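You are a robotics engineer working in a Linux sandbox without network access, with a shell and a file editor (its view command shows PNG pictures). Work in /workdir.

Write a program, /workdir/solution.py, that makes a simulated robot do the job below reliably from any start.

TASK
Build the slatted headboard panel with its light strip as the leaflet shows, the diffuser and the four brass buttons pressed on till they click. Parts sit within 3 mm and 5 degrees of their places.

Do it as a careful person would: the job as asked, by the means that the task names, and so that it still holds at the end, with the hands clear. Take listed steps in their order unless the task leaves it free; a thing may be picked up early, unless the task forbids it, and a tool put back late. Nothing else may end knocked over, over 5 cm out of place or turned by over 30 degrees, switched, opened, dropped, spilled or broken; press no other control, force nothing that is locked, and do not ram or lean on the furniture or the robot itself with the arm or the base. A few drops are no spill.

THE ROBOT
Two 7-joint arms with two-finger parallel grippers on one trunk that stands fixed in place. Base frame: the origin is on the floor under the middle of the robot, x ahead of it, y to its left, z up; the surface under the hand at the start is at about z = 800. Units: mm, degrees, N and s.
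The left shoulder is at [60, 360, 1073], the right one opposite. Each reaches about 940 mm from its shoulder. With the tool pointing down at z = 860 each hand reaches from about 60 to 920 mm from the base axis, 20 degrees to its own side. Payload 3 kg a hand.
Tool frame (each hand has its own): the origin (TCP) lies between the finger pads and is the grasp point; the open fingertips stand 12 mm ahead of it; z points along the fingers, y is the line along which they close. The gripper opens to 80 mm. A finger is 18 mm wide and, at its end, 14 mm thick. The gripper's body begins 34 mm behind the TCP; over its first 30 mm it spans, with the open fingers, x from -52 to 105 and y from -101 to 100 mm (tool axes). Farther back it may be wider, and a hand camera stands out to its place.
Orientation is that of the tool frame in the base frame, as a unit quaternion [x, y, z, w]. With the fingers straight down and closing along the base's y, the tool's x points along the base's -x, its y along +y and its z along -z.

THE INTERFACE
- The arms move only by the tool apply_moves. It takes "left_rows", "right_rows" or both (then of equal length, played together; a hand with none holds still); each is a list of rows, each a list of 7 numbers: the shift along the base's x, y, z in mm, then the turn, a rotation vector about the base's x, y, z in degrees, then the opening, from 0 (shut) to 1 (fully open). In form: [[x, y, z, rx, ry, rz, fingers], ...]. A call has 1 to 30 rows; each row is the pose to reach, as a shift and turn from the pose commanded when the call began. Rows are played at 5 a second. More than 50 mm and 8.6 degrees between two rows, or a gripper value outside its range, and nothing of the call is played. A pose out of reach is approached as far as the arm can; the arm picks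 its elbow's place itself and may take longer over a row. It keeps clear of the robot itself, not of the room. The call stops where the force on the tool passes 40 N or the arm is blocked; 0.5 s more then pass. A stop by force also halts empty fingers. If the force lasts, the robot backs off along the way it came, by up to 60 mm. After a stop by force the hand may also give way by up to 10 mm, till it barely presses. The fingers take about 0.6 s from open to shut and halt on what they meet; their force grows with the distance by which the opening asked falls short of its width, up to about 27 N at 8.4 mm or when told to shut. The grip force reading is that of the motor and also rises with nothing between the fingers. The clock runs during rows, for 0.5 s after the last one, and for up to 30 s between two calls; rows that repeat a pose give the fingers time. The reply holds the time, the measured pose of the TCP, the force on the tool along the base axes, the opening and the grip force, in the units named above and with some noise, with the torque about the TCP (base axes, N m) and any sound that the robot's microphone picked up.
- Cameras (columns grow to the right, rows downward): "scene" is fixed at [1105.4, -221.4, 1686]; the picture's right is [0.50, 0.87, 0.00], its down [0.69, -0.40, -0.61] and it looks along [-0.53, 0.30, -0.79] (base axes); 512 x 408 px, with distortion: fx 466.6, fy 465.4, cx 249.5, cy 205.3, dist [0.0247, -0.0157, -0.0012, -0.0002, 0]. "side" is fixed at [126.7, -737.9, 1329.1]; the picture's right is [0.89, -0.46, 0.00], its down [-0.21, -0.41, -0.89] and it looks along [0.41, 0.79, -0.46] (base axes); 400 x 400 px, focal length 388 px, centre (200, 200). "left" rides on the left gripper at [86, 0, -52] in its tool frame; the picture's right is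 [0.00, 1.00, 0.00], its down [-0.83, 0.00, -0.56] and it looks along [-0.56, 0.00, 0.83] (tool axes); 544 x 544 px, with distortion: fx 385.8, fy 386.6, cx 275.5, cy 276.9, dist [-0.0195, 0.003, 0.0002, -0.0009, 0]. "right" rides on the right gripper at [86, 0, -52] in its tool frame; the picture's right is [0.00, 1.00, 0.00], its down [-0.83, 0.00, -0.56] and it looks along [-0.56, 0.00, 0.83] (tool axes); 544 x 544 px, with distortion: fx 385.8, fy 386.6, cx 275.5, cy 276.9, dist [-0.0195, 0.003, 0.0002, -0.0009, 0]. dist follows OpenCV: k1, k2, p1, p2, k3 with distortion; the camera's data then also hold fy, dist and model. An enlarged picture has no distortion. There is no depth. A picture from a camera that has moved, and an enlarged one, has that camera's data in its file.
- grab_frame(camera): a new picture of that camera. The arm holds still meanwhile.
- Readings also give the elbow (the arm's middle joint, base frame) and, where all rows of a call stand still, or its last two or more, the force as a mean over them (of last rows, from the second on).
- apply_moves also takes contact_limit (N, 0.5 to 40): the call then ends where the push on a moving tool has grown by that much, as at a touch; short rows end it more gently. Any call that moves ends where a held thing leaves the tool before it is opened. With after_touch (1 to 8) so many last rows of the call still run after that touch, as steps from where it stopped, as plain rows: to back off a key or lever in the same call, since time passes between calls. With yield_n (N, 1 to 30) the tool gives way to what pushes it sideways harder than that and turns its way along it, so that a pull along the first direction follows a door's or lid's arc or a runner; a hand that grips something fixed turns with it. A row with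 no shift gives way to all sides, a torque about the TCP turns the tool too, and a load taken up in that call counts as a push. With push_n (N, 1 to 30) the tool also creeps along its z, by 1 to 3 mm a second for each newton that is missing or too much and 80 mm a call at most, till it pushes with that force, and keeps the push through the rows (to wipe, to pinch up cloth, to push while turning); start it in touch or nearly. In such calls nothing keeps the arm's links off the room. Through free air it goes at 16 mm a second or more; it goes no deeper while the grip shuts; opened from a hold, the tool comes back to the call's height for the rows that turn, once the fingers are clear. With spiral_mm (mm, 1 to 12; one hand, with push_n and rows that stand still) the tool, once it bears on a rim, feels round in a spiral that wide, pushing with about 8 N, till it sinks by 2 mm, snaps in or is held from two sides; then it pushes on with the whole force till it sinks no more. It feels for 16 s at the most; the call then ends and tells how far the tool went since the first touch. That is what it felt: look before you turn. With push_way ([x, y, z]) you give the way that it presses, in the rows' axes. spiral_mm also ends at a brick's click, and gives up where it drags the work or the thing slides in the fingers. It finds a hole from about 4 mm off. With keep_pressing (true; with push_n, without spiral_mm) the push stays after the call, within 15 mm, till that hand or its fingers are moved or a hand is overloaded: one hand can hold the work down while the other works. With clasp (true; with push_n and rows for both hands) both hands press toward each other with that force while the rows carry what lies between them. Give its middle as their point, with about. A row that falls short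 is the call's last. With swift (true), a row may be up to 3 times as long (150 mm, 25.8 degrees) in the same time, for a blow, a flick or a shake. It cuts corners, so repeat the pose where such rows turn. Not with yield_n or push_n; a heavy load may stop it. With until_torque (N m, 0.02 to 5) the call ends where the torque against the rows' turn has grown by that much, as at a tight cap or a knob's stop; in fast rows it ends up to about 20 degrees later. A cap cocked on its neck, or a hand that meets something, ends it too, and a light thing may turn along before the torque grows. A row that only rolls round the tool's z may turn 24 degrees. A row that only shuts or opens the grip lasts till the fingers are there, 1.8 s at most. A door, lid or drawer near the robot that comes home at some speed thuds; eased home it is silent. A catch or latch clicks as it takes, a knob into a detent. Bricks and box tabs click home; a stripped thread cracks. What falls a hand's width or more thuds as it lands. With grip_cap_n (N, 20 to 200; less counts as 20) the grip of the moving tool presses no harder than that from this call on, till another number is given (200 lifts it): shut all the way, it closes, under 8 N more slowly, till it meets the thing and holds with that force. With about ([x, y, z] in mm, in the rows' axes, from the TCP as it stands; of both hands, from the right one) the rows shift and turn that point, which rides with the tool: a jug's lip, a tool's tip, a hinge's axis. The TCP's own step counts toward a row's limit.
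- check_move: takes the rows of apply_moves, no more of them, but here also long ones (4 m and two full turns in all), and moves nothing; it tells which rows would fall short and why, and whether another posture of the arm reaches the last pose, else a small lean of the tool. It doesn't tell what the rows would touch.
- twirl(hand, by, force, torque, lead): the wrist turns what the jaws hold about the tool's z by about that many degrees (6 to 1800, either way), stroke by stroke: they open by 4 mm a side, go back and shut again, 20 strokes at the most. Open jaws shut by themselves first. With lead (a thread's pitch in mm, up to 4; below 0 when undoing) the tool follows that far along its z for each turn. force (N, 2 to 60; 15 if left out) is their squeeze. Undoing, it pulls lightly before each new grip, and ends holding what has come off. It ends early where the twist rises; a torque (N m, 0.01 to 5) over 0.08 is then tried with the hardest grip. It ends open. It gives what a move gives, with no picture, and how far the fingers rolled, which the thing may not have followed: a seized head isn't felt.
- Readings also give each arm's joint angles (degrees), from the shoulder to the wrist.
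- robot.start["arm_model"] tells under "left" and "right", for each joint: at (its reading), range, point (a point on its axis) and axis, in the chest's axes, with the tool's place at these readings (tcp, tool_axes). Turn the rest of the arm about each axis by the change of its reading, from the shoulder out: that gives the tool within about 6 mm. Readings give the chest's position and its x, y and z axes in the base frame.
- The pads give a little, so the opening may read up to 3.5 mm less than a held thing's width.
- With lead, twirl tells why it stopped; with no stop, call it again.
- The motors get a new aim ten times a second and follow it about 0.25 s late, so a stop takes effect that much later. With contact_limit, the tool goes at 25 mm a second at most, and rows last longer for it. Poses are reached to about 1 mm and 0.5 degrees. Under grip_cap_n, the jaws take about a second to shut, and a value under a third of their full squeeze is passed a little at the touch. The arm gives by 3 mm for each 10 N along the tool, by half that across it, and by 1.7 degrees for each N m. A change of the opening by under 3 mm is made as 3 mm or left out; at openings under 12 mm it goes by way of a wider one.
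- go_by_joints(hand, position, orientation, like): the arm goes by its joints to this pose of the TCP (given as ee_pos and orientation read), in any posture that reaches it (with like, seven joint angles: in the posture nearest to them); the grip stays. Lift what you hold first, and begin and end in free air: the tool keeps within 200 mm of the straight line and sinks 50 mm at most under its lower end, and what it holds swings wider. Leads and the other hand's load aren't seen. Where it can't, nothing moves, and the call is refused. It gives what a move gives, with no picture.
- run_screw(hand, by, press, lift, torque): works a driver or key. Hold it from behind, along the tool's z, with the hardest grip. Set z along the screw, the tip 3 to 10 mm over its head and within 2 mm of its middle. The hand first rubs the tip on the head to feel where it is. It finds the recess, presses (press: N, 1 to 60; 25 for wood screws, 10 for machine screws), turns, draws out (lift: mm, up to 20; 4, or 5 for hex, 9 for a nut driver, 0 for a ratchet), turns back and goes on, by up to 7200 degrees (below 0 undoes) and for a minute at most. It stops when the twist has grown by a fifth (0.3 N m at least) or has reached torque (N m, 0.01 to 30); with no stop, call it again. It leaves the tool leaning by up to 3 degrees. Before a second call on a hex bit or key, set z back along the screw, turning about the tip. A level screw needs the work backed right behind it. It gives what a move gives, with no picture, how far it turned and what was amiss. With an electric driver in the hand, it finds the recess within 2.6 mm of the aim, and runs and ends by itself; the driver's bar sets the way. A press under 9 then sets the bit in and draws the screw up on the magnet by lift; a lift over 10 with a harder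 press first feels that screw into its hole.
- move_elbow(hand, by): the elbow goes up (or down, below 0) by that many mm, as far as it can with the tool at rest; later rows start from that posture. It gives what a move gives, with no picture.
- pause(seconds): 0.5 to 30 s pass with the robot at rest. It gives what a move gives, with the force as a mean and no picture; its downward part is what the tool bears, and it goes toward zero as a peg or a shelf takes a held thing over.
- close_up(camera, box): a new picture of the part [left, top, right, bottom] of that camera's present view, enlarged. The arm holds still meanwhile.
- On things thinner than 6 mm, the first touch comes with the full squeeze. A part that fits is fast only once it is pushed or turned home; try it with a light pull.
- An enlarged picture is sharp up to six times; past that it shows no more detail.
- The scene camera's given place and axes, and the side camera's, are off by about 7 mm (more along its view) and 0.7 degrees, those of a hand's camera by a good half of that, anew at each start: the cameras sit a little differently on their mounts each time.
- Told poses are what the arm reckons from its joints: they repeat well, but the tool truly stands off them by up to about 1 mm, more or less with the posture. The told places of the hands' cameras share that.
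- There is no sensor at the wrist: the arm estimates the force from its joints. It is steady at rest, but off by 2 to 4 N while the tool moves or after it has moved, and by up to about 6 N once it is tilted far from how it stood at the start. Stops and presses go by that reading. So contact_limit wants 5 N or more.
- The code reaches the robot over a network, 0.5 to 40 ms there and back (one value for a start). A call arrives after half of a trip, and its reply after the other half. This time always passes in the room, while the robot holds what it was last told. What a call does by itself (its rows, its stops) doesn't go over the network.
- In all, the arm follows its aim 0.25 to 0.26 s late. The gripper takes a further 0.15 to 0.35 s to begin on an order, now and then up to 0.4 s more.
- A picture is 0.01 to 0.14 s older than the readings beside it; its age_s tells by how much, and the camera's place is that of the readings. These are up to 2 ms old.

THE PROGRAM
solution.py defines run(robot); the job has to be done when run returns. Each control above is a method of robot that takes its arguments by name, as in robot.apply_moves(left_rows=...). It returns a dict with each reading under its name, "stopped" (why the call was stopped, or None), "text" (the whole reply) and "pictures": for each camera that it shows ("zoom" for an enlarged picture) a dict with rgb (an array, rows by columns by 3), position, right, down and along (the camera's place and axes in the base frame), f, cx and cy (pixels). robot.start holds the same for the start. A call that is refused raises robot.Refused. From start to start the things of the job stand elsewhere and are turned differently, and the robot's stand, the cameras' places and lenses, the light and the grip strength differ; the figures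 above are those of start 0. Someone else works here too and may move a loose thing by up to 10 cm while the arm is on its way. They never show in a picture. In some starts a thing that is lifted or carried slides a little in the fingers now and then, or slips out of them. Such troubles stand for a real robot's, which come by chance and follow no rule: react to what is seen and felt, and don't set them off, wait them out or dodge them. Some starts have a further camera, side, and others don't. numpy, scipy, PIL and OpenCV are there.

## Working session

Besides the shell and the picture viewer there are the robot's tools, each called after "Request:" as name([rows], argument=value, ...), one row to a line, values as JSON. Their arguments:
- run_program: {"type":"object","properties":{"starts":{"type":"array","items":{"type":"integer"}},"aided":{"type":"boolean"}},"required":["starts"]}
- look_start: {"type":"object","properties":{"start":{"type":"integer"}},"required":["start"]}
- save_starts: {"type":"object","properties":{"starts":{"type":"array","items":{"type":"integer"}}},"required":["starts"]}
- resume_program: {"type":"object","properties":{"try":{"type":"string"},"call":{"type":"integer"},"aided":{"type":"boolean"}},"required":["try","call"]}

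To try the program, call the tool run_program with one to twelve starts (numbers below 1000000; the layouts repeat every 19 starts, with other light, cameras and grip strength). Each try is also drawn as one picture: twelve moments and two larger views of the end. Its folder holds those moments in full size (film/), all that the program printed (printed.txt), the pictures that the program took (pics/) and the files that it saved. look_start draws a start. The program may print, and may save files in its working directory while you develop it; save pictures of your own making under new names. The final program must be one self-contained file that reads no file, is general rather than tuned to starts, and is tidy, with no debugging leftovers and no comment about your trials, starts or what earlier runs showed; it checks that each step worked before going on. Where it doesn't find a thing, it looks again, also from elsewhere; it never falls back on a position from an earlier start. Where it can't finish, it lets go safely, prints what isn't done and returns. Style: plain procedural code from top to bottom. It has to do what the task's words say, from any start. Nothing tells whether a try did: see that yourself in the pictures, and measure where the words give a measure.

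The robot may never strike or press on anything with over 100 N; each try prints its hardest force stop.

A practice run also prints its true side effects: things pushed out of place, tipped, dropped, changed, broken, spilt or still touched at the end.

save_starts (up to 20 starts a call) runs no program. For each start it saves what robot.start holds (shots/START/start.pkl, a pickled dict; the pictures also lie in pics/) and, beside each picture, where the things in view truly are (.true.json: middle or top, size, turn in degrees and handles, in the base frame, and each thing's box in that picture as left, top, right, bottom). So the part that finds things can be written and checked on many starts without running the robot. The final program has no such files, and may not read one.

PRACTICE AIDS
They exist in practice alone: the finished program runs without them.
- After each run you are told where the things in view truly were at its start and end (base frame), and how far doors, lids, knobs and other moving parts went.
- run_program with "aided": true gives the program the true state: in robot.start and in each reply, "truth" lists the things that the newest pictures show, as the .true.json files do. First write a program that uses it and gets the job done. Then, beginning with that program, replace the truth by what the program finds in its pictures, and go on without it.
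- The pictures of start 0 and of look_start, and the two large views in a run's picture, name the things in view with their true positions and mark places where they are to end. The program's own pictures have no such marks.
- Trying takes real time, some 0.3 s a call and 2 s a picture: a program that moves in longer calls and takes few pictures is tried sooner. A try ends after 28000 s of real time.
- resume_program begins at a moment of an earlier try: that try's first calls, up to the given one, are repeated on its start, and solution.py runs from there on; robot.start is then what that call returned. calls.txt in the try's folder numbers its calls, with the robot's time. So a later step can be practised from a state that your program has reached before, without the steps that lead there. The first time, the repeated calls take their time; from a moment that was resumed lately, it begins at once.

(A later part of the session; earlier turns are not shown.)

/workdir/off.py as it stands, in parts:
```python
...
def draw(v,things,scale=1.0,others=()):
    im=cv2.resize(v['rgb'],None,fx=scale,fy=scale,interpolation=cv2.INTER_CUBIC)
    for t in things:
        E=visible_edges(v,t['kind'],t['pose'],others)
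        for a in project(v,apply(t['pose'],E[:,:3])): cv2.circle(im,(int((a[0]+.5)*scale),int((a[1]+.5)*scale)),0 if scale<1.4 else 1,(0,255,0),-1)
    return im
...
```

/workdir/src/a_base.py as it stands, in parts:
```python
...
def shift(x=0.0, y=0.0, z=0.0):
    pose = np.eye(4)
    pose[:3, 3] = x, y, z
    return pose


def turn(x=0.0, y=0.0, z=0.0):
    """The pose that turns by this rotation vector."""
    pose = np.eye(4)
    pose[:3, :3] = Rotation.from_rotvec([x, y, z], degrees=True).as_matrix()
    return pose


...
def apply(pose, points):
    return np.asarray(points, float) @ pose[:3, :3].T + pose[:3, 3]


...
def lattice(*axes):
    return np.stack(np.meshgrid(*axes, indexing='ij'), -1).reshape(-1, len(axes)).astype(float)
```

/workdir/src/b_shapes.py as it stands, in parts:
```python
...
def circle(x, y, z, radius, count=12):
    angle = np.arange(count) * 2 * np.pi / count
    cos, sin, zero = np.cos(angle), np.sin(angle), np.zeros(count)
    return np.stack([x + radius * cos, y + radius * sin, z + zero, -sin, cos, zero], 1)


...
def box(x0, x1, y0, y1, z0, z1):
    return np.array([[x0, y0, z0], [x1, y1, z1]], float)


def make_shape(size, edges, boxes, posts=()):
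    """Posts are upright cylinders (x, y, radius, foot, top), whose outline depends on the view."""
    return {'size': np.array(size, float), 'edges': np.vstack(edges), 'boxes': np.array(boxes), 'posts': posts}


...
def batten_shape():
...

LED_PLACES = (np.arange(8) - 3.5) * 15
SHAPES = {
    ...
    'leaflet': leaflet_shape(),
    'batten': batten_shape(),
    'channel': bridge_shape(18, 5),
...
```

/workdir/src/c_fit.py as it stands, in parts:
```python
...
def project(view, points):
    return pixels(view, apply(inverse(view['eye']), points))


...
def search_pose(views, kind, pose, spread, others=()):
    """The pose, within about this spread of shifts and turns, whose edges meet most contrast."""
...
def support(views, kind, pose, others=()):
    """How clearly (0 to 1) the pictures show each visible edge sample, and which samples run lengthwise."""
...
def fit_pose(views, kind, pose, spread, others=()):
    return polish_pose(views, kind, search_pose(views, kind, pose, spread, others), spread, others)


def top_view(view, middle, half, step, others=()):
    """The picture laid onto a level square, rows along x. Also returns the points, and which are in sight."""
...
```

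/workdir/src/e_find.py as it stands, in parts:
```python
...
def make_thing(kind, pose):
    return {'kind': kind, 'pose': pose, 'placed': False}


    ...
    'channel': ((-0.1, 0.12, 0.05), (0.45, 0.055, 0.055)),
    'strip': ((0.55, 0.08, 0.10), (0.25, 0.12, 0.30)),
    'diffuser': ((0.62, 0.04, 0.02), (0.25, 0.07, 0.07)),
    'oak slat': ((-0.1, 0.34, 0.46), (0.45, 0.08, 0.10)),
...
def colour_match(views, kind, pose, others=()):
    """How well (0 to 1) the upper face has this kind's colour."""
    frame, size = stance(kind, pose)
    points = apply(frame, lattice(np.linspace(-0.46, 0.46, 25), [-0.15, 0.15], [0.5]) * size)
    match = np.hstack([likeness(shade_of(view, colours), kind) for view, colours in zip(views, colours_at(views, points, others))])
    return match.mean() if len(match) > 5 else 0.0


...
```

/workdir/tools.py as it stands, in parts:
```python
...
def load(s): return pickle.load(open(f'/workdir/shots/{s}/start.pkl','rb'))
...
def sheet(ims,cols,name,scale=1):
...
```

Request:
run_program(starts=[38,39,45,49,51,52,54,55,56])

```text
start 38: the program ran to its end; ended at 58 s after 34 calls; force stops 0; side effects: none; picture: runs/011_start38/film.png
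truly, at the start (base frame, mm): notched batten middle [552.0, -70.0, 822.0], turned 0.0 degrees; oak capping rail middle [552.0, -180.0, 831.0], turned 0.0 degrees; notched batten middle [552.0, -123.0, 822.0], turned 0.0 degrees; oak capping rail middle [552.0, -242.0, 831.0], turned 0.0 degrees; walnut slat middle [422.0, 405.0, 825.0], turned 0.0 degrees; oak slat middle [473.0, 405.0, 825.0], turned 0.0 degrees; oak slat middle [524.0, 405.0, 825.0], turned 0.0 degrees; oak slat middle [575.0, 405.0, 825.0], turned 0.0 degrees; walnut slat middle [626.0, 405.0, 825.0], turned 0.0 degrees; oak slat middle [725.0, 431.0, 823.0], turned -144.0 degrees; aluminium light channel middle [598.0, 589.0, 819.0], turned 57.0 degrees; light strip middle [422.0, 218.0, 817.0], turned 0.0 degrees; opal diffuser middle [422.0, 42.0, 816.0], turned 0.0 degrees; brass cover button middle [533.0, -284.0, 819.0], turned 178.0 degrees; brass cover button middle [477.0, -341.0, 807.0], turned 106.0 degrees; brass cover button middle [746.0, -177.0, 807.0], turned 73.0 degrees
truly, at the end (base frame, mm): notched batten middle [552.0, -70.0, 822.0], turned 0.0 degrees; oak capping rail middle [552.0, -180.0, 831.0], turned 0.0 degrees; notched batten middle [552.0, -123.0, 822.0], turned 0.0 degrees; oak capping rail middle [552.0, -242.0, 831.0], turned 0.0 degrees; walnut slat middle [422.0, 405.0, 825.0], turned 0.0 degrees; oak slat middle [473.0, 405.0, 825.0], turned 0.0 degrees; oak slat middle [524.0, 405.0, 825.0], turned 0.0 degrees; oak slat middle [575.0, 405.0, 825.0], turned 0.0 degrees; walnut slat middle [626.0, 405.0, 825.0], turned 0.0 degrees; oak slat middle [725.0, 431.0, 823.0], turned -144.0 degrees; aluminium light channel middle [598.0, 589.0, 819.0],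 turned 57.0 degrees; light strip middle [422.0, 218.0, 817.0], turned 0.0 degrees; opal diffuser middle [422.0, 42.0, 816.0], turned 0.0 degrees; brass cover button middle [533.0, -284.0, 819.0], turned 178.0 degrees; brass cover button middle [477.0, -341.0, 807.0], turned 106.0 degrees; brass cover button middle [746.0, -177.0, 807.0], turned 73.0 degrees
[5] leaflet [164.04 -20.31] -0.22
[15] calibrated left 5 [-1.02 -1.28  3.92 -0.5   0.49  0.28  3.64  3.86 -0.09  0.   -0.01 -0.37] 0.24
[30] calibrated right 5 [ 1.59 -2.03  2.69 -0.02  0.23  0.25  3.61  3.5   0.12 -0.01 -0.01 -0.26] 0.17

start 39: the program ran to its end; ended at 52 s after 34 calls; force stops 0; side effects: none; picture: runs/011_start39/film.png
truly, at the start (base frame, mm): notched batten middle [452.0, -220.0, 822.0], turned 0.0 degrees; oak capping rail middle [452.0, -330.0, 831.0], turned 0.0 degrees; notched batten middle [452.0, -273.0, 822.0], turned 0.0 degrees; oak capping rail middle [452.0, -392.0, 831.0], turned 0.0 degrees; walnut slat middle [312.0, 319.0, 825.0], turned -15.0 degrees; oak slat middle [580.0, 376.0, 825.0], turned -167.0 degrees; oak slat middle [424.0, 255.0, 825.0], turned 0.0 degrees; oak slat middle [475.0, 255.0, 825.0], turned 0.0 degrees; walnut slat middle [526.0, 255.0, 825.0], turned 0.0 degrees; oak slat middle [662.0, 228.0, 820.0], turned 79.0 degrees; aluminium light channel middle [457.0, 435.0, 820.0], turned -27.0 degrees; light strip middle [322.0, 68.0, 817.0], turned 0.0 degrees; opal diffuser middle [322.0, -108.0, 816.0], turned 0.0 degrees; brass cover button middle [604.0, -505.0, 809.0], turned -152.0 degrees; brass cover button middle [625.0, -268.0, 807.0], turned -131.0 degrees; brass cover button middle [468.0, -489.0,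 809.0], turned -176.0 degrees
truly, at the end (base frame, mm): notched batten middle [452.0, -220.0, 822.0], turned 0.0 degrees; oak capping rail middle [452.0, -330.0, 831.0], turned 0.0 degrees; notched batten middle [452.0, -273.0, 822.0], turned 0.0 degrees; oak capping rail middle [452.0, -392.0, 831.0], turned 0.0 degrees; walnut slat middle [312.0, 319.0, 825.0], turned -15.0 degrees; oak slat middle [580.0, 376.0, 825.0], turned -167.0 degrees; oak slat middle [424.0, 255.0, 825.0], turned 0.0 degrees; oak slat middle [475.0, 255.0, 825.0], turned 0.0 degrees; walnut slat middle [526.0, 255.0, 825.0], turned 0.0 degrees; oak slat middle [662.0, 228.0, 820.0], turned 79.0 degrees; aluminium light channel middle [457.0, 435.0, 820.0], turned -27.0 degrees; light strip middle [322.0, 68.0, 817.0], turned 0.0 degrees; opal diffuser middle [322.0, -108.0, 816.0], turned 0.0 degrees; brass cover button middle [604.0, -505.0, 809.0], turned -152.0 degrees; brass cover button middle [625.0, -268.0, 807.0], turned -131.0 degrees; brass cover button middle [468.0, -489.0, 809.0], turned -176.0 degrees
[5] leaflet [129.95  -6.59] -0.24
[15] calibrated left 5 [ -2.79  -0.85  -6.83   0.43  -0.56   0.08  -7.47 -11.74  -1.06  -0.01   0.    -0.09] 0.2
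[30] calibrated right 5 [ -1.29   1.53  -3.06  -0.34   0.24  -0.3   -8.01 -12.32  -0.22   0.    -0.01   0.05] 0.2

start 45: the program ran to its end; ended at 52 s after 34 calls; force stops 0; side effects: none; picture: runs/011_start45/film.png
truly, at the start (base frame, mm): notched batten middle [552.0, -220.0, 822.0], turned 0.0 degrees; oak capping rail middle [552.0, -330.0, 831.0], turned 0.0 degrees; notched batten middle [513.0, -262.0, 822.0], turned -2.0 degrees; oak capping rail middle [552.0, -392.0, 831.0], turned 0.0 degrees; walnut slat middle [422.0, 255.0, 825.0], turned 0.0 degrees; oak slat middle [473.0, 255.0, 825.0], turned 0.0 degrees; oak slat middle [524.0, 255.0, 825.0], turned 0.0 degrees; oak slat middle [575.0, 255.0, 825.0], turned 0.0 degrees; walnut slat middle [626.0, 255.0, 825.0], turned 0.0 degrees; oak slat middle [737.0, 305.0, 810.0], turned -177.0 degrees; aluminium light channel middle [450.0, 402.0, 821.0], turned -120.0 degrees; light strip middle [422.0, 68.0, 817.0], turned 0.0 degrees; opal diffuser middle [422.0, -108.0, 816.0], turned 0.0 degrees; brass cover button middle [475.0, -465.0, 819.0], turned -71.0 degrees; brass cover button middle [738.0, -302.0, 807.0], turned -126.0 degrees; brass cover button middle [466.0, -505.0, 807.0], turned 135.0 degrees
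truly, at the end (base frame, mm): notched batten middle [552.0, -220.0, 822.0], turned 0.0 degrees; oak capping rail middle [552.0, -330.0, 831.0], turned 0.0 degrees; notched batten middle [513.0, -262.0, 822.0], turned -2.0 degrees; oak capping rail middle [552.0, -392.0, 831.0], turned 0.0 degrees; walnut slat middle [422.0, 255.0, 825.0], turned 0.0 degrees; oak slat middle [473.0, 255.0, 825.0], turned 0.0 degrees; oak slat middle [524.0, 255.0, 825.0], turned 0.0 degrees; oak slat middle [575.0, 255.0, 825.0], turned 0.0 degrees; walnut slat middle [626.0, 255.0, 825.0], turned 0.0 degrees; oak slat middle [737.0, 305.0, 810.0], turned -177.0 degrees; aluminium light channel middle [450.0, 402.0, 821.0], turned -120.0 degrees; light strip middle [422.0, 68.0, 817.0], turned 0.0 degrees; opal diffuser middle [422.0, -108.0, 816.0], turned 0.0 degrees; brass cover button middle [475.0, -465.0, 819.0], turned -71.0 degrees; brass cover button middle [738.0, -302.0, 807.0], turned -126.0 degrees; brass cover button middle [466.0, -505.0, 807.0], turned 135.0 degrees
[5] leaflet [151.15  -5.64] -1.47
[15] calibrated left 5 [-4.21 -1.16 -2.57  0.02 -0.33  0.56 -1.07 -7.47 -0.45 -0.01  0.   -0.58] 0.23
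[30] calibrated right 5 [-0.61 -1.61 -5.76 -0.32 -0.04 -0.23 -1.51 -7.04  0.28 -0.01 -0.   -0.35] 0.15

start 49: the program ran to its end; ended at 56 s after 34 calls; force stops 0; side effects: none; picture: runs/011_start49/film.png
truly, at the start (base frame, mm): notched batten middle [502.0, -70.0, 822.0], turned 0.0 degrees; oak capping rail middle [502.0, -180.0, 831.0], turned 0.0 degrees; notched batten middle [502.0, -123.0, 822.0], turned 0.0 degrees; oak capping rail middle [502.0, -242.0, 831.0], turned 0.0 degrees; walnut slat middle [372.0, 405.0, 825.0], turned 0.0 degrees; oak slat middle [423.0, 405.0, 825.0], turned 0.0 degrees; oak slat middle [474.0, 405.0, 825.0], turned 0.0 degrees; oak slat middle [525.0, 405.0, 825.0], turned 0.0 degrees; walnut slat middle [708.0, 452.0, 810.0], turned 23.0 degrees; oak slat middle [627.0, 405.0, 825.0], turned 0.0 degrees; aluminium light channel middle [502.0, 600.0, 809.0], turned -90.0 degrees; light strip middle [372.0, 218.0, 817.0], turned 0.0 degrees; opal diffuser middle [372.0, 42.0, 816.0], turned 0.0 degrees; brass cover button middle [474.0, -335.0, 807.0], turned 170.0 degrees; brass cover button middle [648.0, -297.0, 819.0], turned -53.0 degrees; brass cover button middle [688.0, -201.0, 807.0], turned 100.0 degrees
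truly, at the end (base frame, mm): notched batten middle [502.0, -70.0, 822.0], turned 0.0 degrees; oak capping rail middle [502.0, -180.0, 831.0], turned 0.0 degrees; notched batten middle [502.0, -123.0, 822.0], turned 0.0 degrees; oak capping rail middle [502.0, -242.0, 831.0], turned 0.0 degrees; walnut slat middle [372.0, 405.0, 825.0], turned 0.0 degrees; oak slat middle [423.0, 405.0, 825.0], turned 0.0 degrees; oak slat middle [474.0, 405.0, 825.0], turned 0.0 degrees; oak slat middle [525.0, 405.0, 825.0], turned 0.0 degrees; walnut slat middle [708.0, 452.0, 810.0], turned 23.0 degrees; oak slat middle [627.0, 405.0, 825.0], turned 0.0 degrees; aluminium light channel middle [502.0, 600.0, 809.0], turned -90.0 degrees; light strip middle [372.0, 218.0, 817.0], turned 0.0 degrees; opal diffuser middle [372.0, 42.0, 816.0], turned 0.0 degrees; brass cover button middle [474.0, -335.0, 807.0], turned 170.0 degrees; brass cover button middle [648.0, -297.0, 819.0], turned -53.0 degrees; brass cover button middle [688.0, -201.0, 807.0], turned 100.0 degrees
[5] leaflet [161.57  -6.57] 2.2
[15] calibrated left 5 [-0.6  -2.67  4.71 -0.19 -0.4   0.34  0.23 -3.3  -0.15  0.01 -0.01 -0.63] 0.16
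[30] calibrated right 5 [-4.12  2.82  6.11  0.31 -0.27 -0.52 -0.16 -2.43 -0.11  0.01 -0.   -0.39] 0.2

start 51: the program ran to its end; ended at 55 s after 34 calls; force stops 0; side effects: none; picture: runs/011_start51/film.png
truly, at the start (base frame, mm): notched batten middle [502.0, -120.0, 822.0], turned 0.0 degrees; oak capping rail middle [502.0, -230.0, 831.0], turned 0.0 degrees; notched batten middle [502.0, -173.0, 822.0], turned 0.0 degrees; oak capping rail middle [502.0, -292.0, 831.0], turned 0.0 degrees; walnut slat middle [372.0, 355.0, 825.0], turned 0.0 degrees; oak slat middle [423.0, 355.0, 825.0], turned 0.0 degrees; oak slat middle [474.0, 355.0, 825.0], turned 0.0 degrees; oak slat middle [525.0, 355.0, 825.0], turned 0.0 degrees; walnut slat middle [576.0, 355.0, 825.0], turned 0.0 degrees; oak slat middle [705.0, 402.0, 814.0], turned 154.0 degrees; aluminium light channel middle [565.0, 540.0, 818.0], turned 111.0 degrees; light strip middle [372.0, 168.0, 817.0], turned 0.0 degrees; opal diffuser middle [372.0, -8.0, 816.0], turned 0.0 degrees; brass cover button middle [400.0, -345.0, 819.0], turned -90.0 degrees; brass cover button middle [399.0, -402.0, 807.0], turned -116.0 degrees; brass cover button middle [540.0, -402.0, 807.0], turned 134.0 degrees
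truly, at the end (base frame, mm): notched batten middle [502.0, -120.0, 822.0], turned 0.0 degrees; oak capping rail middle [502.0, -230.0, 831.0], turned 0.0 degrees; notched batten middle [502.0, -173.0, 822.0], turned 0.0 degrees; oak capping rail middle [502.0, -292.0, 831.0], turned 0.0 degrees; walnut slat middle [372.0, 355.0, 825.0], turned 0.0 degrees; oak slat middle [423.0, 355.0, 825.0], turned 0.0 degrees; oak slat middle [474.0, 355.0, 825.0], turned 0.0 degrees; oak slat middle [525.0, 355.0, 825.0], turned 0.0 degrees; walnut slat middle [576.0, 355.0, 825.0], turned 0.0 degrees; oak slat middle [705.0, 402.0, 814.0], turned 154.0 degrees; aluminium light channel middle [565.0, 540.0, 818.0], turned 111.0 degrees; light strip middle [372.0, 168.0, 817.0], turned 0.0 degrees; opal diffuser middle [372.0, -8.0, 816.0], turned 0.0 degrees; brass cover button middle [400.0, -345.0, 819.0], turned -90.0 degrees; brass cover button middle [399.0, -402.0, 807.0], turned -116.0 degrees; brass cover button middle [540.0, -402.0, 807.0], turned 134.0 degrees
[5] leaflet [167.8   -2.27] -0.69
[15] calibrated left 5 [-4.82  2.43  2.66  0.05 -0.09  0.22  2.33 -5.28 -1.24  0.   -0.   -0.26] 0.17
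[30] calibrated right 5 [-1.94 -0.2  -3.19 -0.06 -0.04  0.19  2.91 -4.5   0.41 -0.   -0.01 -0.  ] 0.15

start 52: the program ran to its end; ended at 53 s after 34 calls; force stops 0; side effects: none; picture: runs/011_start52/film.png
truly, at the start (base frame, mm): notched batten middle [452.0, -220.0, 822.0], turned 0.0 degrees; oak capping rail middle [452.0, -330.0, 831.0], turned 0.0 degrees; notched batten middle [452.0, -273.0, 822.0], turned 0.0 degrees; oak capping rail middle [452.0, -392.0, 831.0], turned 0.0 degrees; walnut slat middle [322.0, 255.0, 825.0], turned 0.0 degrees; oak slat middle [373.0, 255.0, 825.0], turned 0.0 degrees; oak slat middle [424.0, 255.0, 825.0], turned 0.0 degrees; oak slat middle [475.0, 255.0, 825.0], turned 0.0 degrees; walnut slat middle [526.0, 255.0, 825.0], turned 0.0 degrees; oak slat middle [654.0, 308.0, 820.0], turned -62.0 degrees; aluminium light channel middle [384.0, 440.0, 820.0], turned 150.0 degrees; light strip middle [322.0, 68.0, 817.0], turned 0.0 degrees; opal diffuser middle [322.0, -108.0, 816.0], turned 0.0 degrees; brass cover button middle [467.0, -456.0, 819.0], turned -49.0 degrees; brass cover button middle [531.0, -442.0, 819.0], turned 166.0 degrees; brass cover button middle [363.0, -503.0, 807.0], turned -20.0 degrees
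truly, at the end (base frame, mm): notched batten middle [452.0, -220.0, 822.0], turned 0.0 degrees; oak capping rail middle [452.0, -330.0, 831.0], turned 0.0 degrees; notched batten middle [452.0, -273.0, 822.0], turned 0.0 degrees; oak capping rail middle [452.0, -392.0, 831.0], turned 0.0 degrees; walnut slat middle [322.0, 255.0, 825.0], turned 0.0 degrees; oak slat middle [373.0, 255.0, 825.0], turned 0.0 degrees; oak slat middle [424.0, 255.0, 825.0], turned 0.0 degrees; oak slat middle [475.0, 255.0, 825.0], turned 0.0 degrees; walnut slat middle [526.0, 255.0, 825.0], turned 0.0 degrees; oak slat middle [654.0, 308.0, 820.0], turned -62.0 degrees; aluminium light channel middle [384.0, 440.0, 820.0], turned 150.0 degrees; light strip middle [322.0, 68.0, 817.0], turned 0.0 degrees; opal diffuser middle [322.0, -108.0, 816.0], turned 0.0 degrees; brass cover button middle [467.0, -456.0, 819.0], turned -49.0 degrees; brass cover button middle [531.0, -442.0, 819.0], turned 166.0 degrees; brass cover button middle [363.0, -503.0, 807.0], turned -20.0 degrees
[5] leaflet [139.5  -0.1] 0.09
[15] calibrated left 5 [ 1.36 -1.25 -2.54  0.08  0.2  -0.12 -2.16  2.    0.2  -0.01 -0.    0.24] 0.15
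[30] calibrated right 5 [-1.79 -3.4   1.49  0.27  0.33 -0.31 -2.66  2.44 -0.52  0.    0.    0.33] 0.16

start 54: the program ran to its end; ended at 53 s after 34 calls; force stops 0; side effects: none; picture: runs/011_start54/film.png
truly, at the start (base frame, mm): notched batten middle [402.0, -120.0, 822.0], turned 0.0 degrees; oak capping rail middle [402.0, -230.0, 831.0], turned 0.0 degrees; notched batten middle [402.0, -173.0, 822.0], turned 0.0 degrees; oak capping rail middle [374.0, -297.0, 831.0], turned -8.0 degrees; walnut slat middle [272.0, 355.0, 825.0], turned 0.0 degrees; oak slat middle [323.0, 355.0, 825.0], turned 0.0 degrees; oak slat middle [374.0, 355.0, 825.0], turned 0.0 degrees; oak slat middle [425.0, 355.0, 825.0], turned 0.0 degrees; walnut slat middle [476.0, 355.0, 825.0], turned 0.0 degrees; oak slat middle [604.0, 388.0, 820.0], turned -101.0 degrees; aluminium light channel middle [492.0, 504.0, 821.0], turned -117.0 degrees; light strip middle [272.0, 168.0, 817.0], turned 0.0 degrees; opal diffuser middle [272.0, -8.0, 816.0], turned 0.0 degrees; brass cover button middle [560.0, -398.0, 807.0], turned -164.0 degrees; brass cover button middle [338.0, -382.0, 807.0], turned 41.0 degrees; brass cover button middle [590.0, -172.0, 807.0], turned 124.0 degrees
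truly, at the end (base frame, mm): notched batten middle [402.0, -120.0, 822.0], turned 0.0 degrees; oak capping rail middle [402.0, -230.0, 831.0], turned 0.0 degrees; notched batten middle [402.0, -173.0, 822.0], turned 0.0 degrees; oak capping rail middle [374.0, -297.0, 831.0], turned -8.0 degrees; walnut slat middle [272.0, 355.0, 825.0], turned 0.0 degrees; oak slat middle [323.0, 355.0, 825.0], turned 0.0 degrees; oak slat middle [374.0, 355.0, 825.0], turned 0.0 degrees; oak slat middle [425.0, 355.0, 825.0], turned 0.0 degrees; walnut slat middle [476.0, 355.0, 825.0], turned 0.0 degrees; oak slat middle [604.0, 388.0, 820.0], turned -101.0 degrees; aluminium light channel middle [492.0, 504.0, 821.0], turned -117.0 degrees; light strip middle [272.0, 168.0, 817.0], turned 0.0 degrees; opal diffuser middle [272.0, -8.0, 816.0], turned 0.0 degrees; brass cover button middle [560.0, -398.0, 807.0], turned -164.0 degrees; brass cover button middle [338.0, -382.0, 807.0], turned 41.0 degrees; brass cover button middle [590.0, -172.0, 807.0], turned 124.0 degrees
[5] leaflet [149.85   7.19] -1.58
[15] calibrated left 5 [ 1.55  0.52 -4.99  0.23  0.3  -0.16 -4.68  5.79 -1.37  0.    0.    0.34] 0.23
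[30] calibrated right 5 [ 2.3   0.28 -6.6  -0.13  0.14 -0.36 -4.98  4.72  0.24 -0.01 -0.01  0.45] 0.14

start 55: the program ran to its end; ended at 52 s after 34 calls; force stops 0; side effects: none; picture: runs/011_start55/film.png
truly, at the start (base frame, mm): notched batten middle [502.0, -220.0, 822.0], turned 0.0 degrees; oak capping rail middle [502.0, -330.0, 831.0], turned 0.0 degrees; notched batten middle [502.0, -273.0, 822.0], turned 0.0 degrees; oak capping rail middle [502.0, -392.0, 831.0], turned 0.0 degrees; walnut slat middle [372.0, 255.0, 825.0], turned 0.0 degrees; oak slat middle [423.0, 255.0, 825.0], turned 0.0 degrees; oak slat middle [474.0, 255.0, 825.0], turned 0.0 degrees; oak slat middle [525.0, 255.0, 825.0], turned 0.0 degrees; walnut slat middle [726.0, 259.0, 814.0], turned 45.0 degrees; oak slat middle [615.0, 275.0, 825.0], turned -7.0 degrees; aluminium light channel middle [474.0, 408.0, 821.0], turned -104.0 degrees; light strip middle [372.0, 68.0, 817.0], turned 0.0 degrees; opal diffuser middle [372.0, -108.0, 816.0], turned 0.0 degrees; brass cover button middle [601.0, -497.0, 807.0], turned 49.0 degrees; brass cover button middle [548.0, -493.0, 807.0], turned -114.0 degrees; brass cover button middle [389.0, -489.0, 807.0], turned 143.0 degrees
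truly, at the end (base frame, mm): notched batten middle [502.0, -220.0, 822.0], turned 0.0 degrees; oak capping rail middle [502.0, -330.0, 831.0], turned 0.0 degrees; notched batten middle [502.0, -273.0, 822.0], turned 0.0 degrees; oak capping rail middle [502.0, -392.0, 831.0], turned 0.0 degrees; walnut slat middle [372.0, 255.0, 825.0], turned 0.0 degrees; oak slat middle [423.0, 255.0, 825.0], turned 0.0 degrees; oak slat middle [474.0, 255.0, 825.0], turned 0.0 degrees; oak slat middle [525.0, 255.0, 825.0], turned 0.0 degrees; walnut slat middle [726.0, 259.0, 814.0], turned 45.0 degrees; oak slat middle [615.0, 275.0, 825.0], turned -7.0 degrees; aluminium light channel middle [474.0, 408.0, 821.0], turned -104.0 degrees; light strip middle [372.0, 68.0, 817.0], turned 0.0 degrees; opal diffuser middle [372.0, -108.0, 816.0], turned 0.0 degrees; brass cover button middle [601.0, -497.0, 807.0], turned 49.0 degrees; brass cover button middle [548.0, -493.0, 807.0], turned -114.0 degrees; brass cover button middle [389.0, -489.0, 807.0], turned 143.0 degrees
[5] leaflet [149.69 -15.28] -1.06
[15] calibrated left 5 [ 1.89 -5.1  -2.04  0.38  0.13  0.11 -8.88  3.23  0.16  0.01  0.   -0.01] 0.15
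[30] calibrated right 5 [-1.47 -0.49 -4.06  0.02 -0.02 -0.27 -9.5   3.27 -0.28 -0.    0.01  0.04] 0.14

start 56: the program ran to its end; ended at 52 s after 34 calls; force stops 0; side effects: none; picture: runs/011_start56/film.png
truly, at the start (base frame, mm): notched batten middle [452.0, -170.0, 822.0], turned 0.0 degrees; oak capping rail middle [444.0, -269.0, 831.0], turned 179.0 degrees; notched batten middle [424.0, -213.0, 822.0], turned -3.0 degrees; oak capping rail middle [452.0, -342.0, 831.0], turned 0.0 degrees; walnut slat middle [322.0, 305.0, 825.0], turned 0.0 degrees; oak slat middle [373.0, 305.0, 825.0], turned 0.0 degrees; oak slat middle [424.0, 305.0, 825.0], turned 0.0 degrees; oak slat middle [475.0, 305.0, 825.0], turned 0.0 degrees; walnut slat middle [526.0, 305.0, 825.0], turned 0.0 degrees; oak slat middle [671.0, 323.0, 820.0], turned -101.0 degrees; aluminium light channel middle [402.0, 508.0, 810.0], turned 91.0 degrees; light strip middle [322.0, 118.0, 817.0], turned 0.0 degrees; opal diffuser middle [322.0, -58.0, 816.0], turned 0.0 degrees; brass cover button middle [380.0, -460.0, 807.0], turned -30.0 degrees; brass cover button middle [399.0, -414.0, 819.0], turned -116.0 degrees; brass cover button middle [339.0, -437.0, 807.0], turned -137.0 degrees
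truly, at the end (base frame, mm): notched batten middle [452.0, -170.0, 822.0], turned 0.0 degrees; oak capping rail middle [444.0, -269.0, 831.0], turned 179.0 degrees; notched batten middle [424.0, -213.0, 822.0], turned -3.0 degrees; oak capping rail middle [452.0, -342.0, 831.0], turned 0.0 degrees; walnut slat middle [322.0, 305.0, 825.0], turned 0.0 degrees; oak slat middle [373.0, 305.0, 825.0], turned 0.0 degrees; oak slat middle [424.0, 305.0, 825.0], turned 0.0 degrees; oak slat middle [475.0, 305.0, 825.0], turned 0.0 degrees; walnut slat middle [526.0, 305.0, 825.0], turned 0.0 degrees; oak slat middle [671.0, 323.0, 820.0], turned -101.0 degrees; aluminium light channel middle [402.0, 508.0, 810.0], turned 91.0 degrees; light strip middle [322.0, 118.0, 817.0], turned 0.0 degrees; opal diffuser middle [322.0, -58.0, 816.0], turned 0.0 degrees; brass cover button middle [380.0, -460.0, 807.0], turned -30.0 degrees; brass cover button middle [399.0, -414.0, 819.0], turned -116.0 degrees; brass cover button middle [339.0, -437.0, 807.0], turned -137.0 degrees
[5] leaflet [169.81 -30.88] -2.04
[15] calibrated left 5 [-1.12 -1.29 -3.87  0.09 -0.06 -0.06 -3.1  -2.76  0.18  0.    0.    0.14] 0.24
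[30] calibrated right 5 [-0.46 -2.58 -2.16  0.03  0.33 -0.26 -3.29 -3.23  0.18  0.01  0.01  0.3 ] 0.12
```

```bash
cd /workdir; cat > d3.py <<'EOF'
from off import *
ims=[];ims2=[]
for s in (38, 39, 45, 49, 51, 52, 54, 55, 56):
    out,fr,lf=pickle.load(open(glob.glob(f'runs/011_start{s}/drill.pkl')[0],'rb'))
    for v in out['left']:
        v['image']=v['image'].astype(np.float32)
        im,pts,seen=top_view(v,(280,380,182),130,1.0); im=np.clip(im,0,255).astype(np.uint8).copy()
        for x in range(160,400,40):
            for y in (340,380,420): cv2.circle(im,(y-250,x-150),1,(255,0,0),-1)
        cv2.putText(im,str(s%19),(2,20),0,0.6,(255,255,0)); ims.append(im)
    ims2.append(np.clip(out['right'][0]['image'],0,255).astype(np.uint8))
    print(s%19,len(out['left']),len(out['right']))
sheet(ims,6,'v/a.png',1); sheet(ims2[:6],3,'v/b.png',0.9)
EOF
python d3.py
```

```text
0 2 2
1 2 2
7 2 2
11 2 2
13 2 2
14 2 2
16 2 2
17 2 2
18 2 2
```

View /workdir/v/a.png

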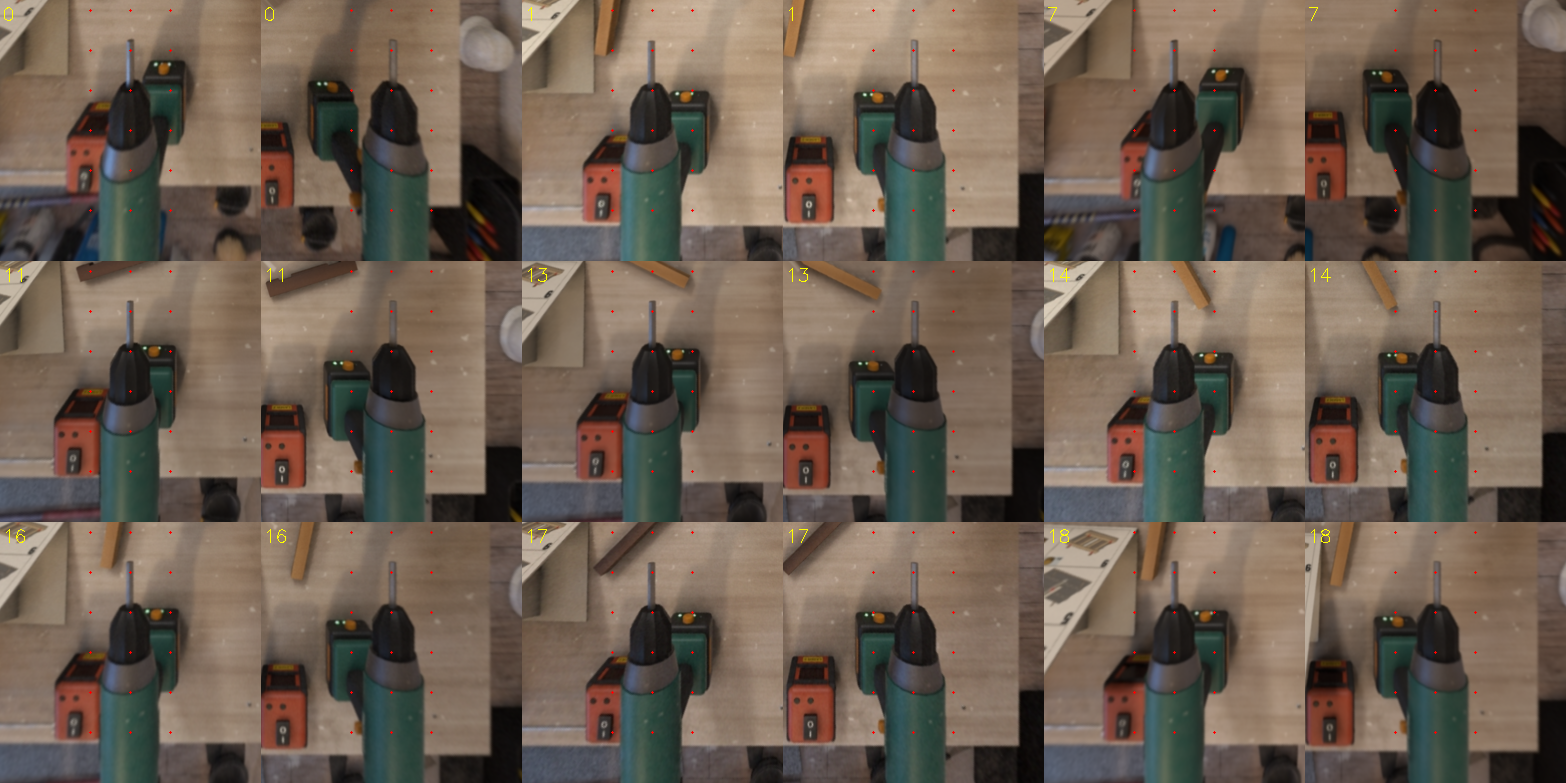

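View /workdir/v/b.png

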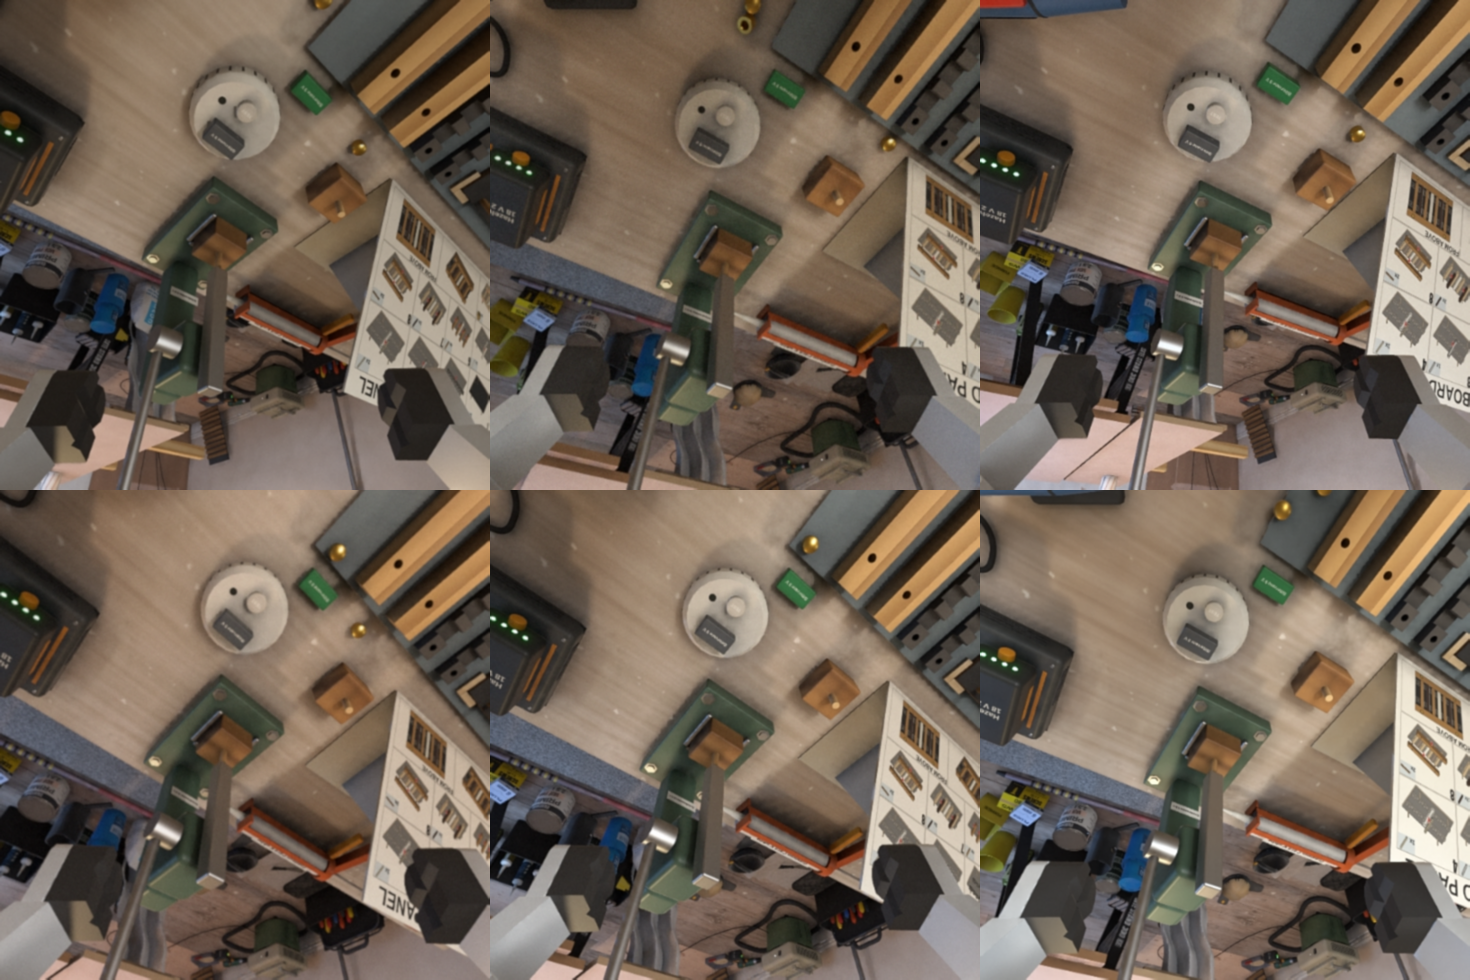

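```bash
cd /workdir; cp -r src v/src_010; python - <<'EOF'
import re
def sub(f,a,b,n=1):
    s=open(f).read(); assert a in s,(f,a); open(f,'w').write(s.replace(a,b) if n==0 else s.replace(a,b,n))
sub('src/b_shapes.py','''LED_PLACES =''','''def drill_shape():
    """The nose of the drill that overhangs the bench. The frame lies in the bit's tip, z along the bit."""
    posts = [(0, 0, 3.5, 0, 42), (0, 0, 21, 42, 105), (0, 0, 29, 105, 260)]
    boxes = [box(-0.7 * r, 0.7 * r, -0.7 * r, 0.7 * r, foot, top) for _, _, r, foot, top in posts]
    return make_shape((58, 58, 260), [circle(0, 0, 0, 3.5), circle(0, 0, 42, 10), circle(0, 0, 120, 29, 40)], boxes, posts)


LED_PLACES =''')
sub('src/b_shapes.py',"""    'batten': batten_shape(),""","""    'drill': drill_shape(),
    'batten': batten_shape(),""")
sub('src/e_find.py',"""    'strip': ((0.55, 0.08, 0.10), (0.25, 0.12, 0.30)),
    'diffuser': ((0.62, 0.04, 0.02), (0.25, 0.07, 0.07)),""","""    'strip': ((0.48, 0.09, 0.12), (0.32, 0.12, 0.30)),
    'diffuser': ((0.55, 0.04, 0.02), (0.30, 0.07, 0.07)),""")
sub('src/e_find.py',"""    points = apply(frame, lattice(np.linspace(-0.46, 0.46, 25), [-0.15, 0.15], [0.5]) * size)""",
"""    across = 0.36 if kind == 'strip' else 0.15
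    points = apply(frame, lattice(np.linspace(-0.46, 0.46, 25), [-across, across], [0.5]) * size)""")
EOF
cat > d3.py <<'EOF'
from off import *
ims=[]
rng=np.random.default_rng(1)
for s in (38, 39, 45, 49, 51, 52, 54, 55, 56):
    out,fr,lf=pickle.load(open(glob.glob(f'runs/011_start{s}/drill.pkl')[0],'rb'))
    V=out['left']
    for v in V: v['image']=v['image'].astype(np.float32); v['rgb']=np.clip(v['image'],0,255).astype(np.uint8)
    r=[]
    for k in range(3):
        p0=shift(*(np.array([190,380,180])+rng.normal(size=3)*[10,10,3]*(k>0)))@turn(y=90)
        p=search_pose(V,'drill',p0,(4,15,15,2,0,0)); p=fit_pose(V,'drill',p,(2,2,8,1,0.5,0)); r.append(p[:3,3].round(1))
    print(s,*r,p[:3,2],support(V,'drill',p)[0].mean())
    ims.append(draw(V[0],[make_thing('drill',p)]))
sheet(ims[:2],2,'v/a.png')
EOF
python d3.py
```

```text
38 [189.3 380.5 183.8] [177.3 379.7 181.4] [178.6 380.5 183.8] [ 1.  0. -0.] 0.5950841144341306
39 [187.4 378.7 181.4] [179.9 378.6 181.3] [194.4 378.7 181.5] [1.   0.01 0.01] 0.6228796069331778
45 [192.4 380.8 184.7] [177.2 379.7 182.3] [175.9 380.9 184.7] [ 1.   -0.   -0.01] 0.5655628812800378
49 [193.3 382.3 180.7] [200.6 380.4 184.8] [207.8 380.4 184.8] [ 1.   -0.   -0.01] 0.5581979227655325
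51 [190.3 379.5 180.9] [178.6 379.5 180.8] [177.3 380.5 184.5] [ 1.    0.   -0.02] 0.5761251768138512
52 [192.9 380.7 183.9] [192.9 380.7 183.8] [177.4 380.7 183.9] [ 1.   -0.   -0.01] 0.5643409861742597
54 [188.3 379.  180.9] [180. 379. 181.] [180. 379. 181.] [1.   0.01 0.  ] 0.5811568266680203
55 [190.7 378.7 181.2] [192.9 380.  184.8] [179.4 380.  184.8] [ 1.   -0.   -0.01] 0.5731399280626768
56 [187.3 380.9 184. ] [192.2 380.9 184. ] [192.2 380.9 183.9] [ 1.   -0.   -0.01] 0.6806150307526705
```

```bash
cd /workdir; cat > d3.py <<'EOF'
from off import *
ims=[]
out,fr,lf=pickle.load(open(glob.glob(f'runs/011_start51/drill.pkl')[0],'rb'))
for v in out['left']:
    v['image']=v['image'].astype(np.float32); v['rgb']=np.clip(v['image'],0,255).astype(np.uint8)
    p=shift(190,380,181)@turn(y=90); s=3
    im=cv2.resize(v['rgb'],None,fx=s,fy=s,interpolation=cv2.INTER_CUBIC)
    for z,r in ((0,3.5),(42,9),(65,20),(95,20),(115,28)):
        for a in project(v,apply(p,circle(0,0,z,r,30)[:,:3])): cv2.circle(im,(int((a[0]+.5)*s),int((a[1]+.5)*s)),1,(0,255,0),-1)
    c=(project(v,apply(p,[[0,0,70]]))[0]*s).astype(int); ims.append(im[c[1]-330:c[1]+330,c[0]-330:c[0]+330])
sheet(ims,2,'v/a.png')
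EOF
python d3.py
```

```text
(no output)
```

View /workdir/v/a.png

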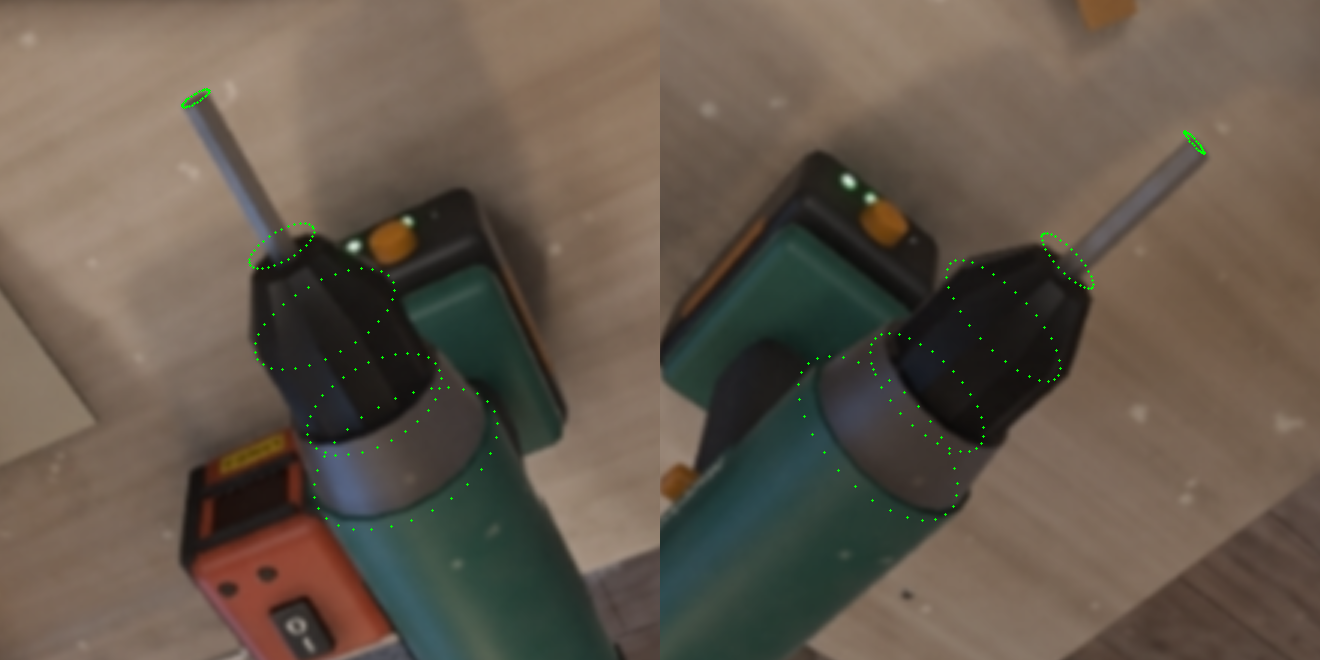

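```bash
cd /workdir; python - <<'EOF'
def sub(f,a,b,n=1):
    s=open(f).read(); assert a in s,(f,a); open(f,'w').write(s.replace(a,b) if n==0 else s.replace(a,b,n))
sub('src/b_shapes.py',"posts = [(0, 0, 3.5, 0, 42), (0, 0, 21, 42, 105), (0, 0, 29, 105, 260)]","posts = [(0, 0, 3.2, 0, 45), (0, 0, 20, 45, 100), (0, 0, 28, 100, 260)]")
sub('src/b_shapes.py',"""    return make_shape((58, 58, 260), [circle(0, 0, 0, 3.5), circle(0, 0, 42, 10), circle(0, 0, 120, 29, 40)], boxes, posts)""",
"""    rims = [circle(0, 0, 0, 3.2), circle(0, 0, 45, 8.5, 24), circle(0, 0, 92, 20.5, 48), circle(0, 0, 113, 26, 48)]
    return make_shape((56, 56, 260), rims, boxes, posts)""")
EOF
cat > d3.py <<'EOF'
from off import *
rng=np.random.default_rng(1)
for s in (38, 39, 45, 49, 51, 52, 54, 55, 56):
    out,fr,lf=pickle.load(open(glob.glob(f'runs/011_start{s}/drill.pkl')[0],'rb'))
    V=out['left']
    for v in V: v['image']=v['image'].astype(np.float32); v['rgb']=np.clip(v['image'],0,255).astype(np.uint8)
    r=[]
    for k in range(4):
        p0=shift(*(np.array([190,380,180])+rng.normal(size=3)*[10,10,3]*(k>0)))@turn(y=90)
        p=search_pose(V,'drill',p0,(4,15,15,2,0,0)); p=fit_pose(V,'drill',p,(1,1,10,0.5,0,0)); r.append(p[:3,3].round(1))
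    print(s,*r,p[:3,2],support(V,'drill',p)[0].mean().round(2))
EOF
python d3.py
```

```text
38 [185.7 380.9 183.9] [185.7 380.9 183.9] [185.6 380.8 184. ] [185.7 381.  183.9] [ 1. -0.  0.] 0.71
39 [186.9 379.9 184.4] [185.9 380.  184.6] [186.9 379.9 184.4] [186.9 379.9 184.4] [ 1. -0. -0.] 0.71
45 [186.4 381.5 184.3] [186.1 381.3 184.6] [186.2 381.3 184.5] [186.5 381.6 184.2] [ 1.   -0.01 -0.  ] 0.72
49 [185.9 380.3 184. ] [186.  380.3 183.9] [185.9 380.4 184. ] [185.9 380.3 184. ] [ 1.  0. -0.] 0.75
51 [186.2 380.4 183.6] [186.3 380.4 183.5] [186.2 380.4 183.6] [186.3 380.4 183.5] [ 1.  0. -0.] 0.74
52 [186.7 380.7 183.5] [186.7 380.8 183.5] [186.7 380.7 183.4] [186.7 380.7 183.4] [ 1. -0.  0.] 0.69
54 [185.7 379.9 183.5] [185.7 379.9 183.5] [185.7 379.9 183.5] [185.7 379.9 183.5] [ 1.  0. -0.] 0.7
55 [186.5 380.  184.1] [186.5 380.  184.1] [186.6 380.  184. ] [186.5 379.9 184. ] [ 1.  0. -0.] 0.68
56 [185.7 380.9 183.4] [185.7 380.9 183.5] [185.6 381.  183.6] [185.7 380.9 183.5] [ 1. -0. -0.] 0.71
```

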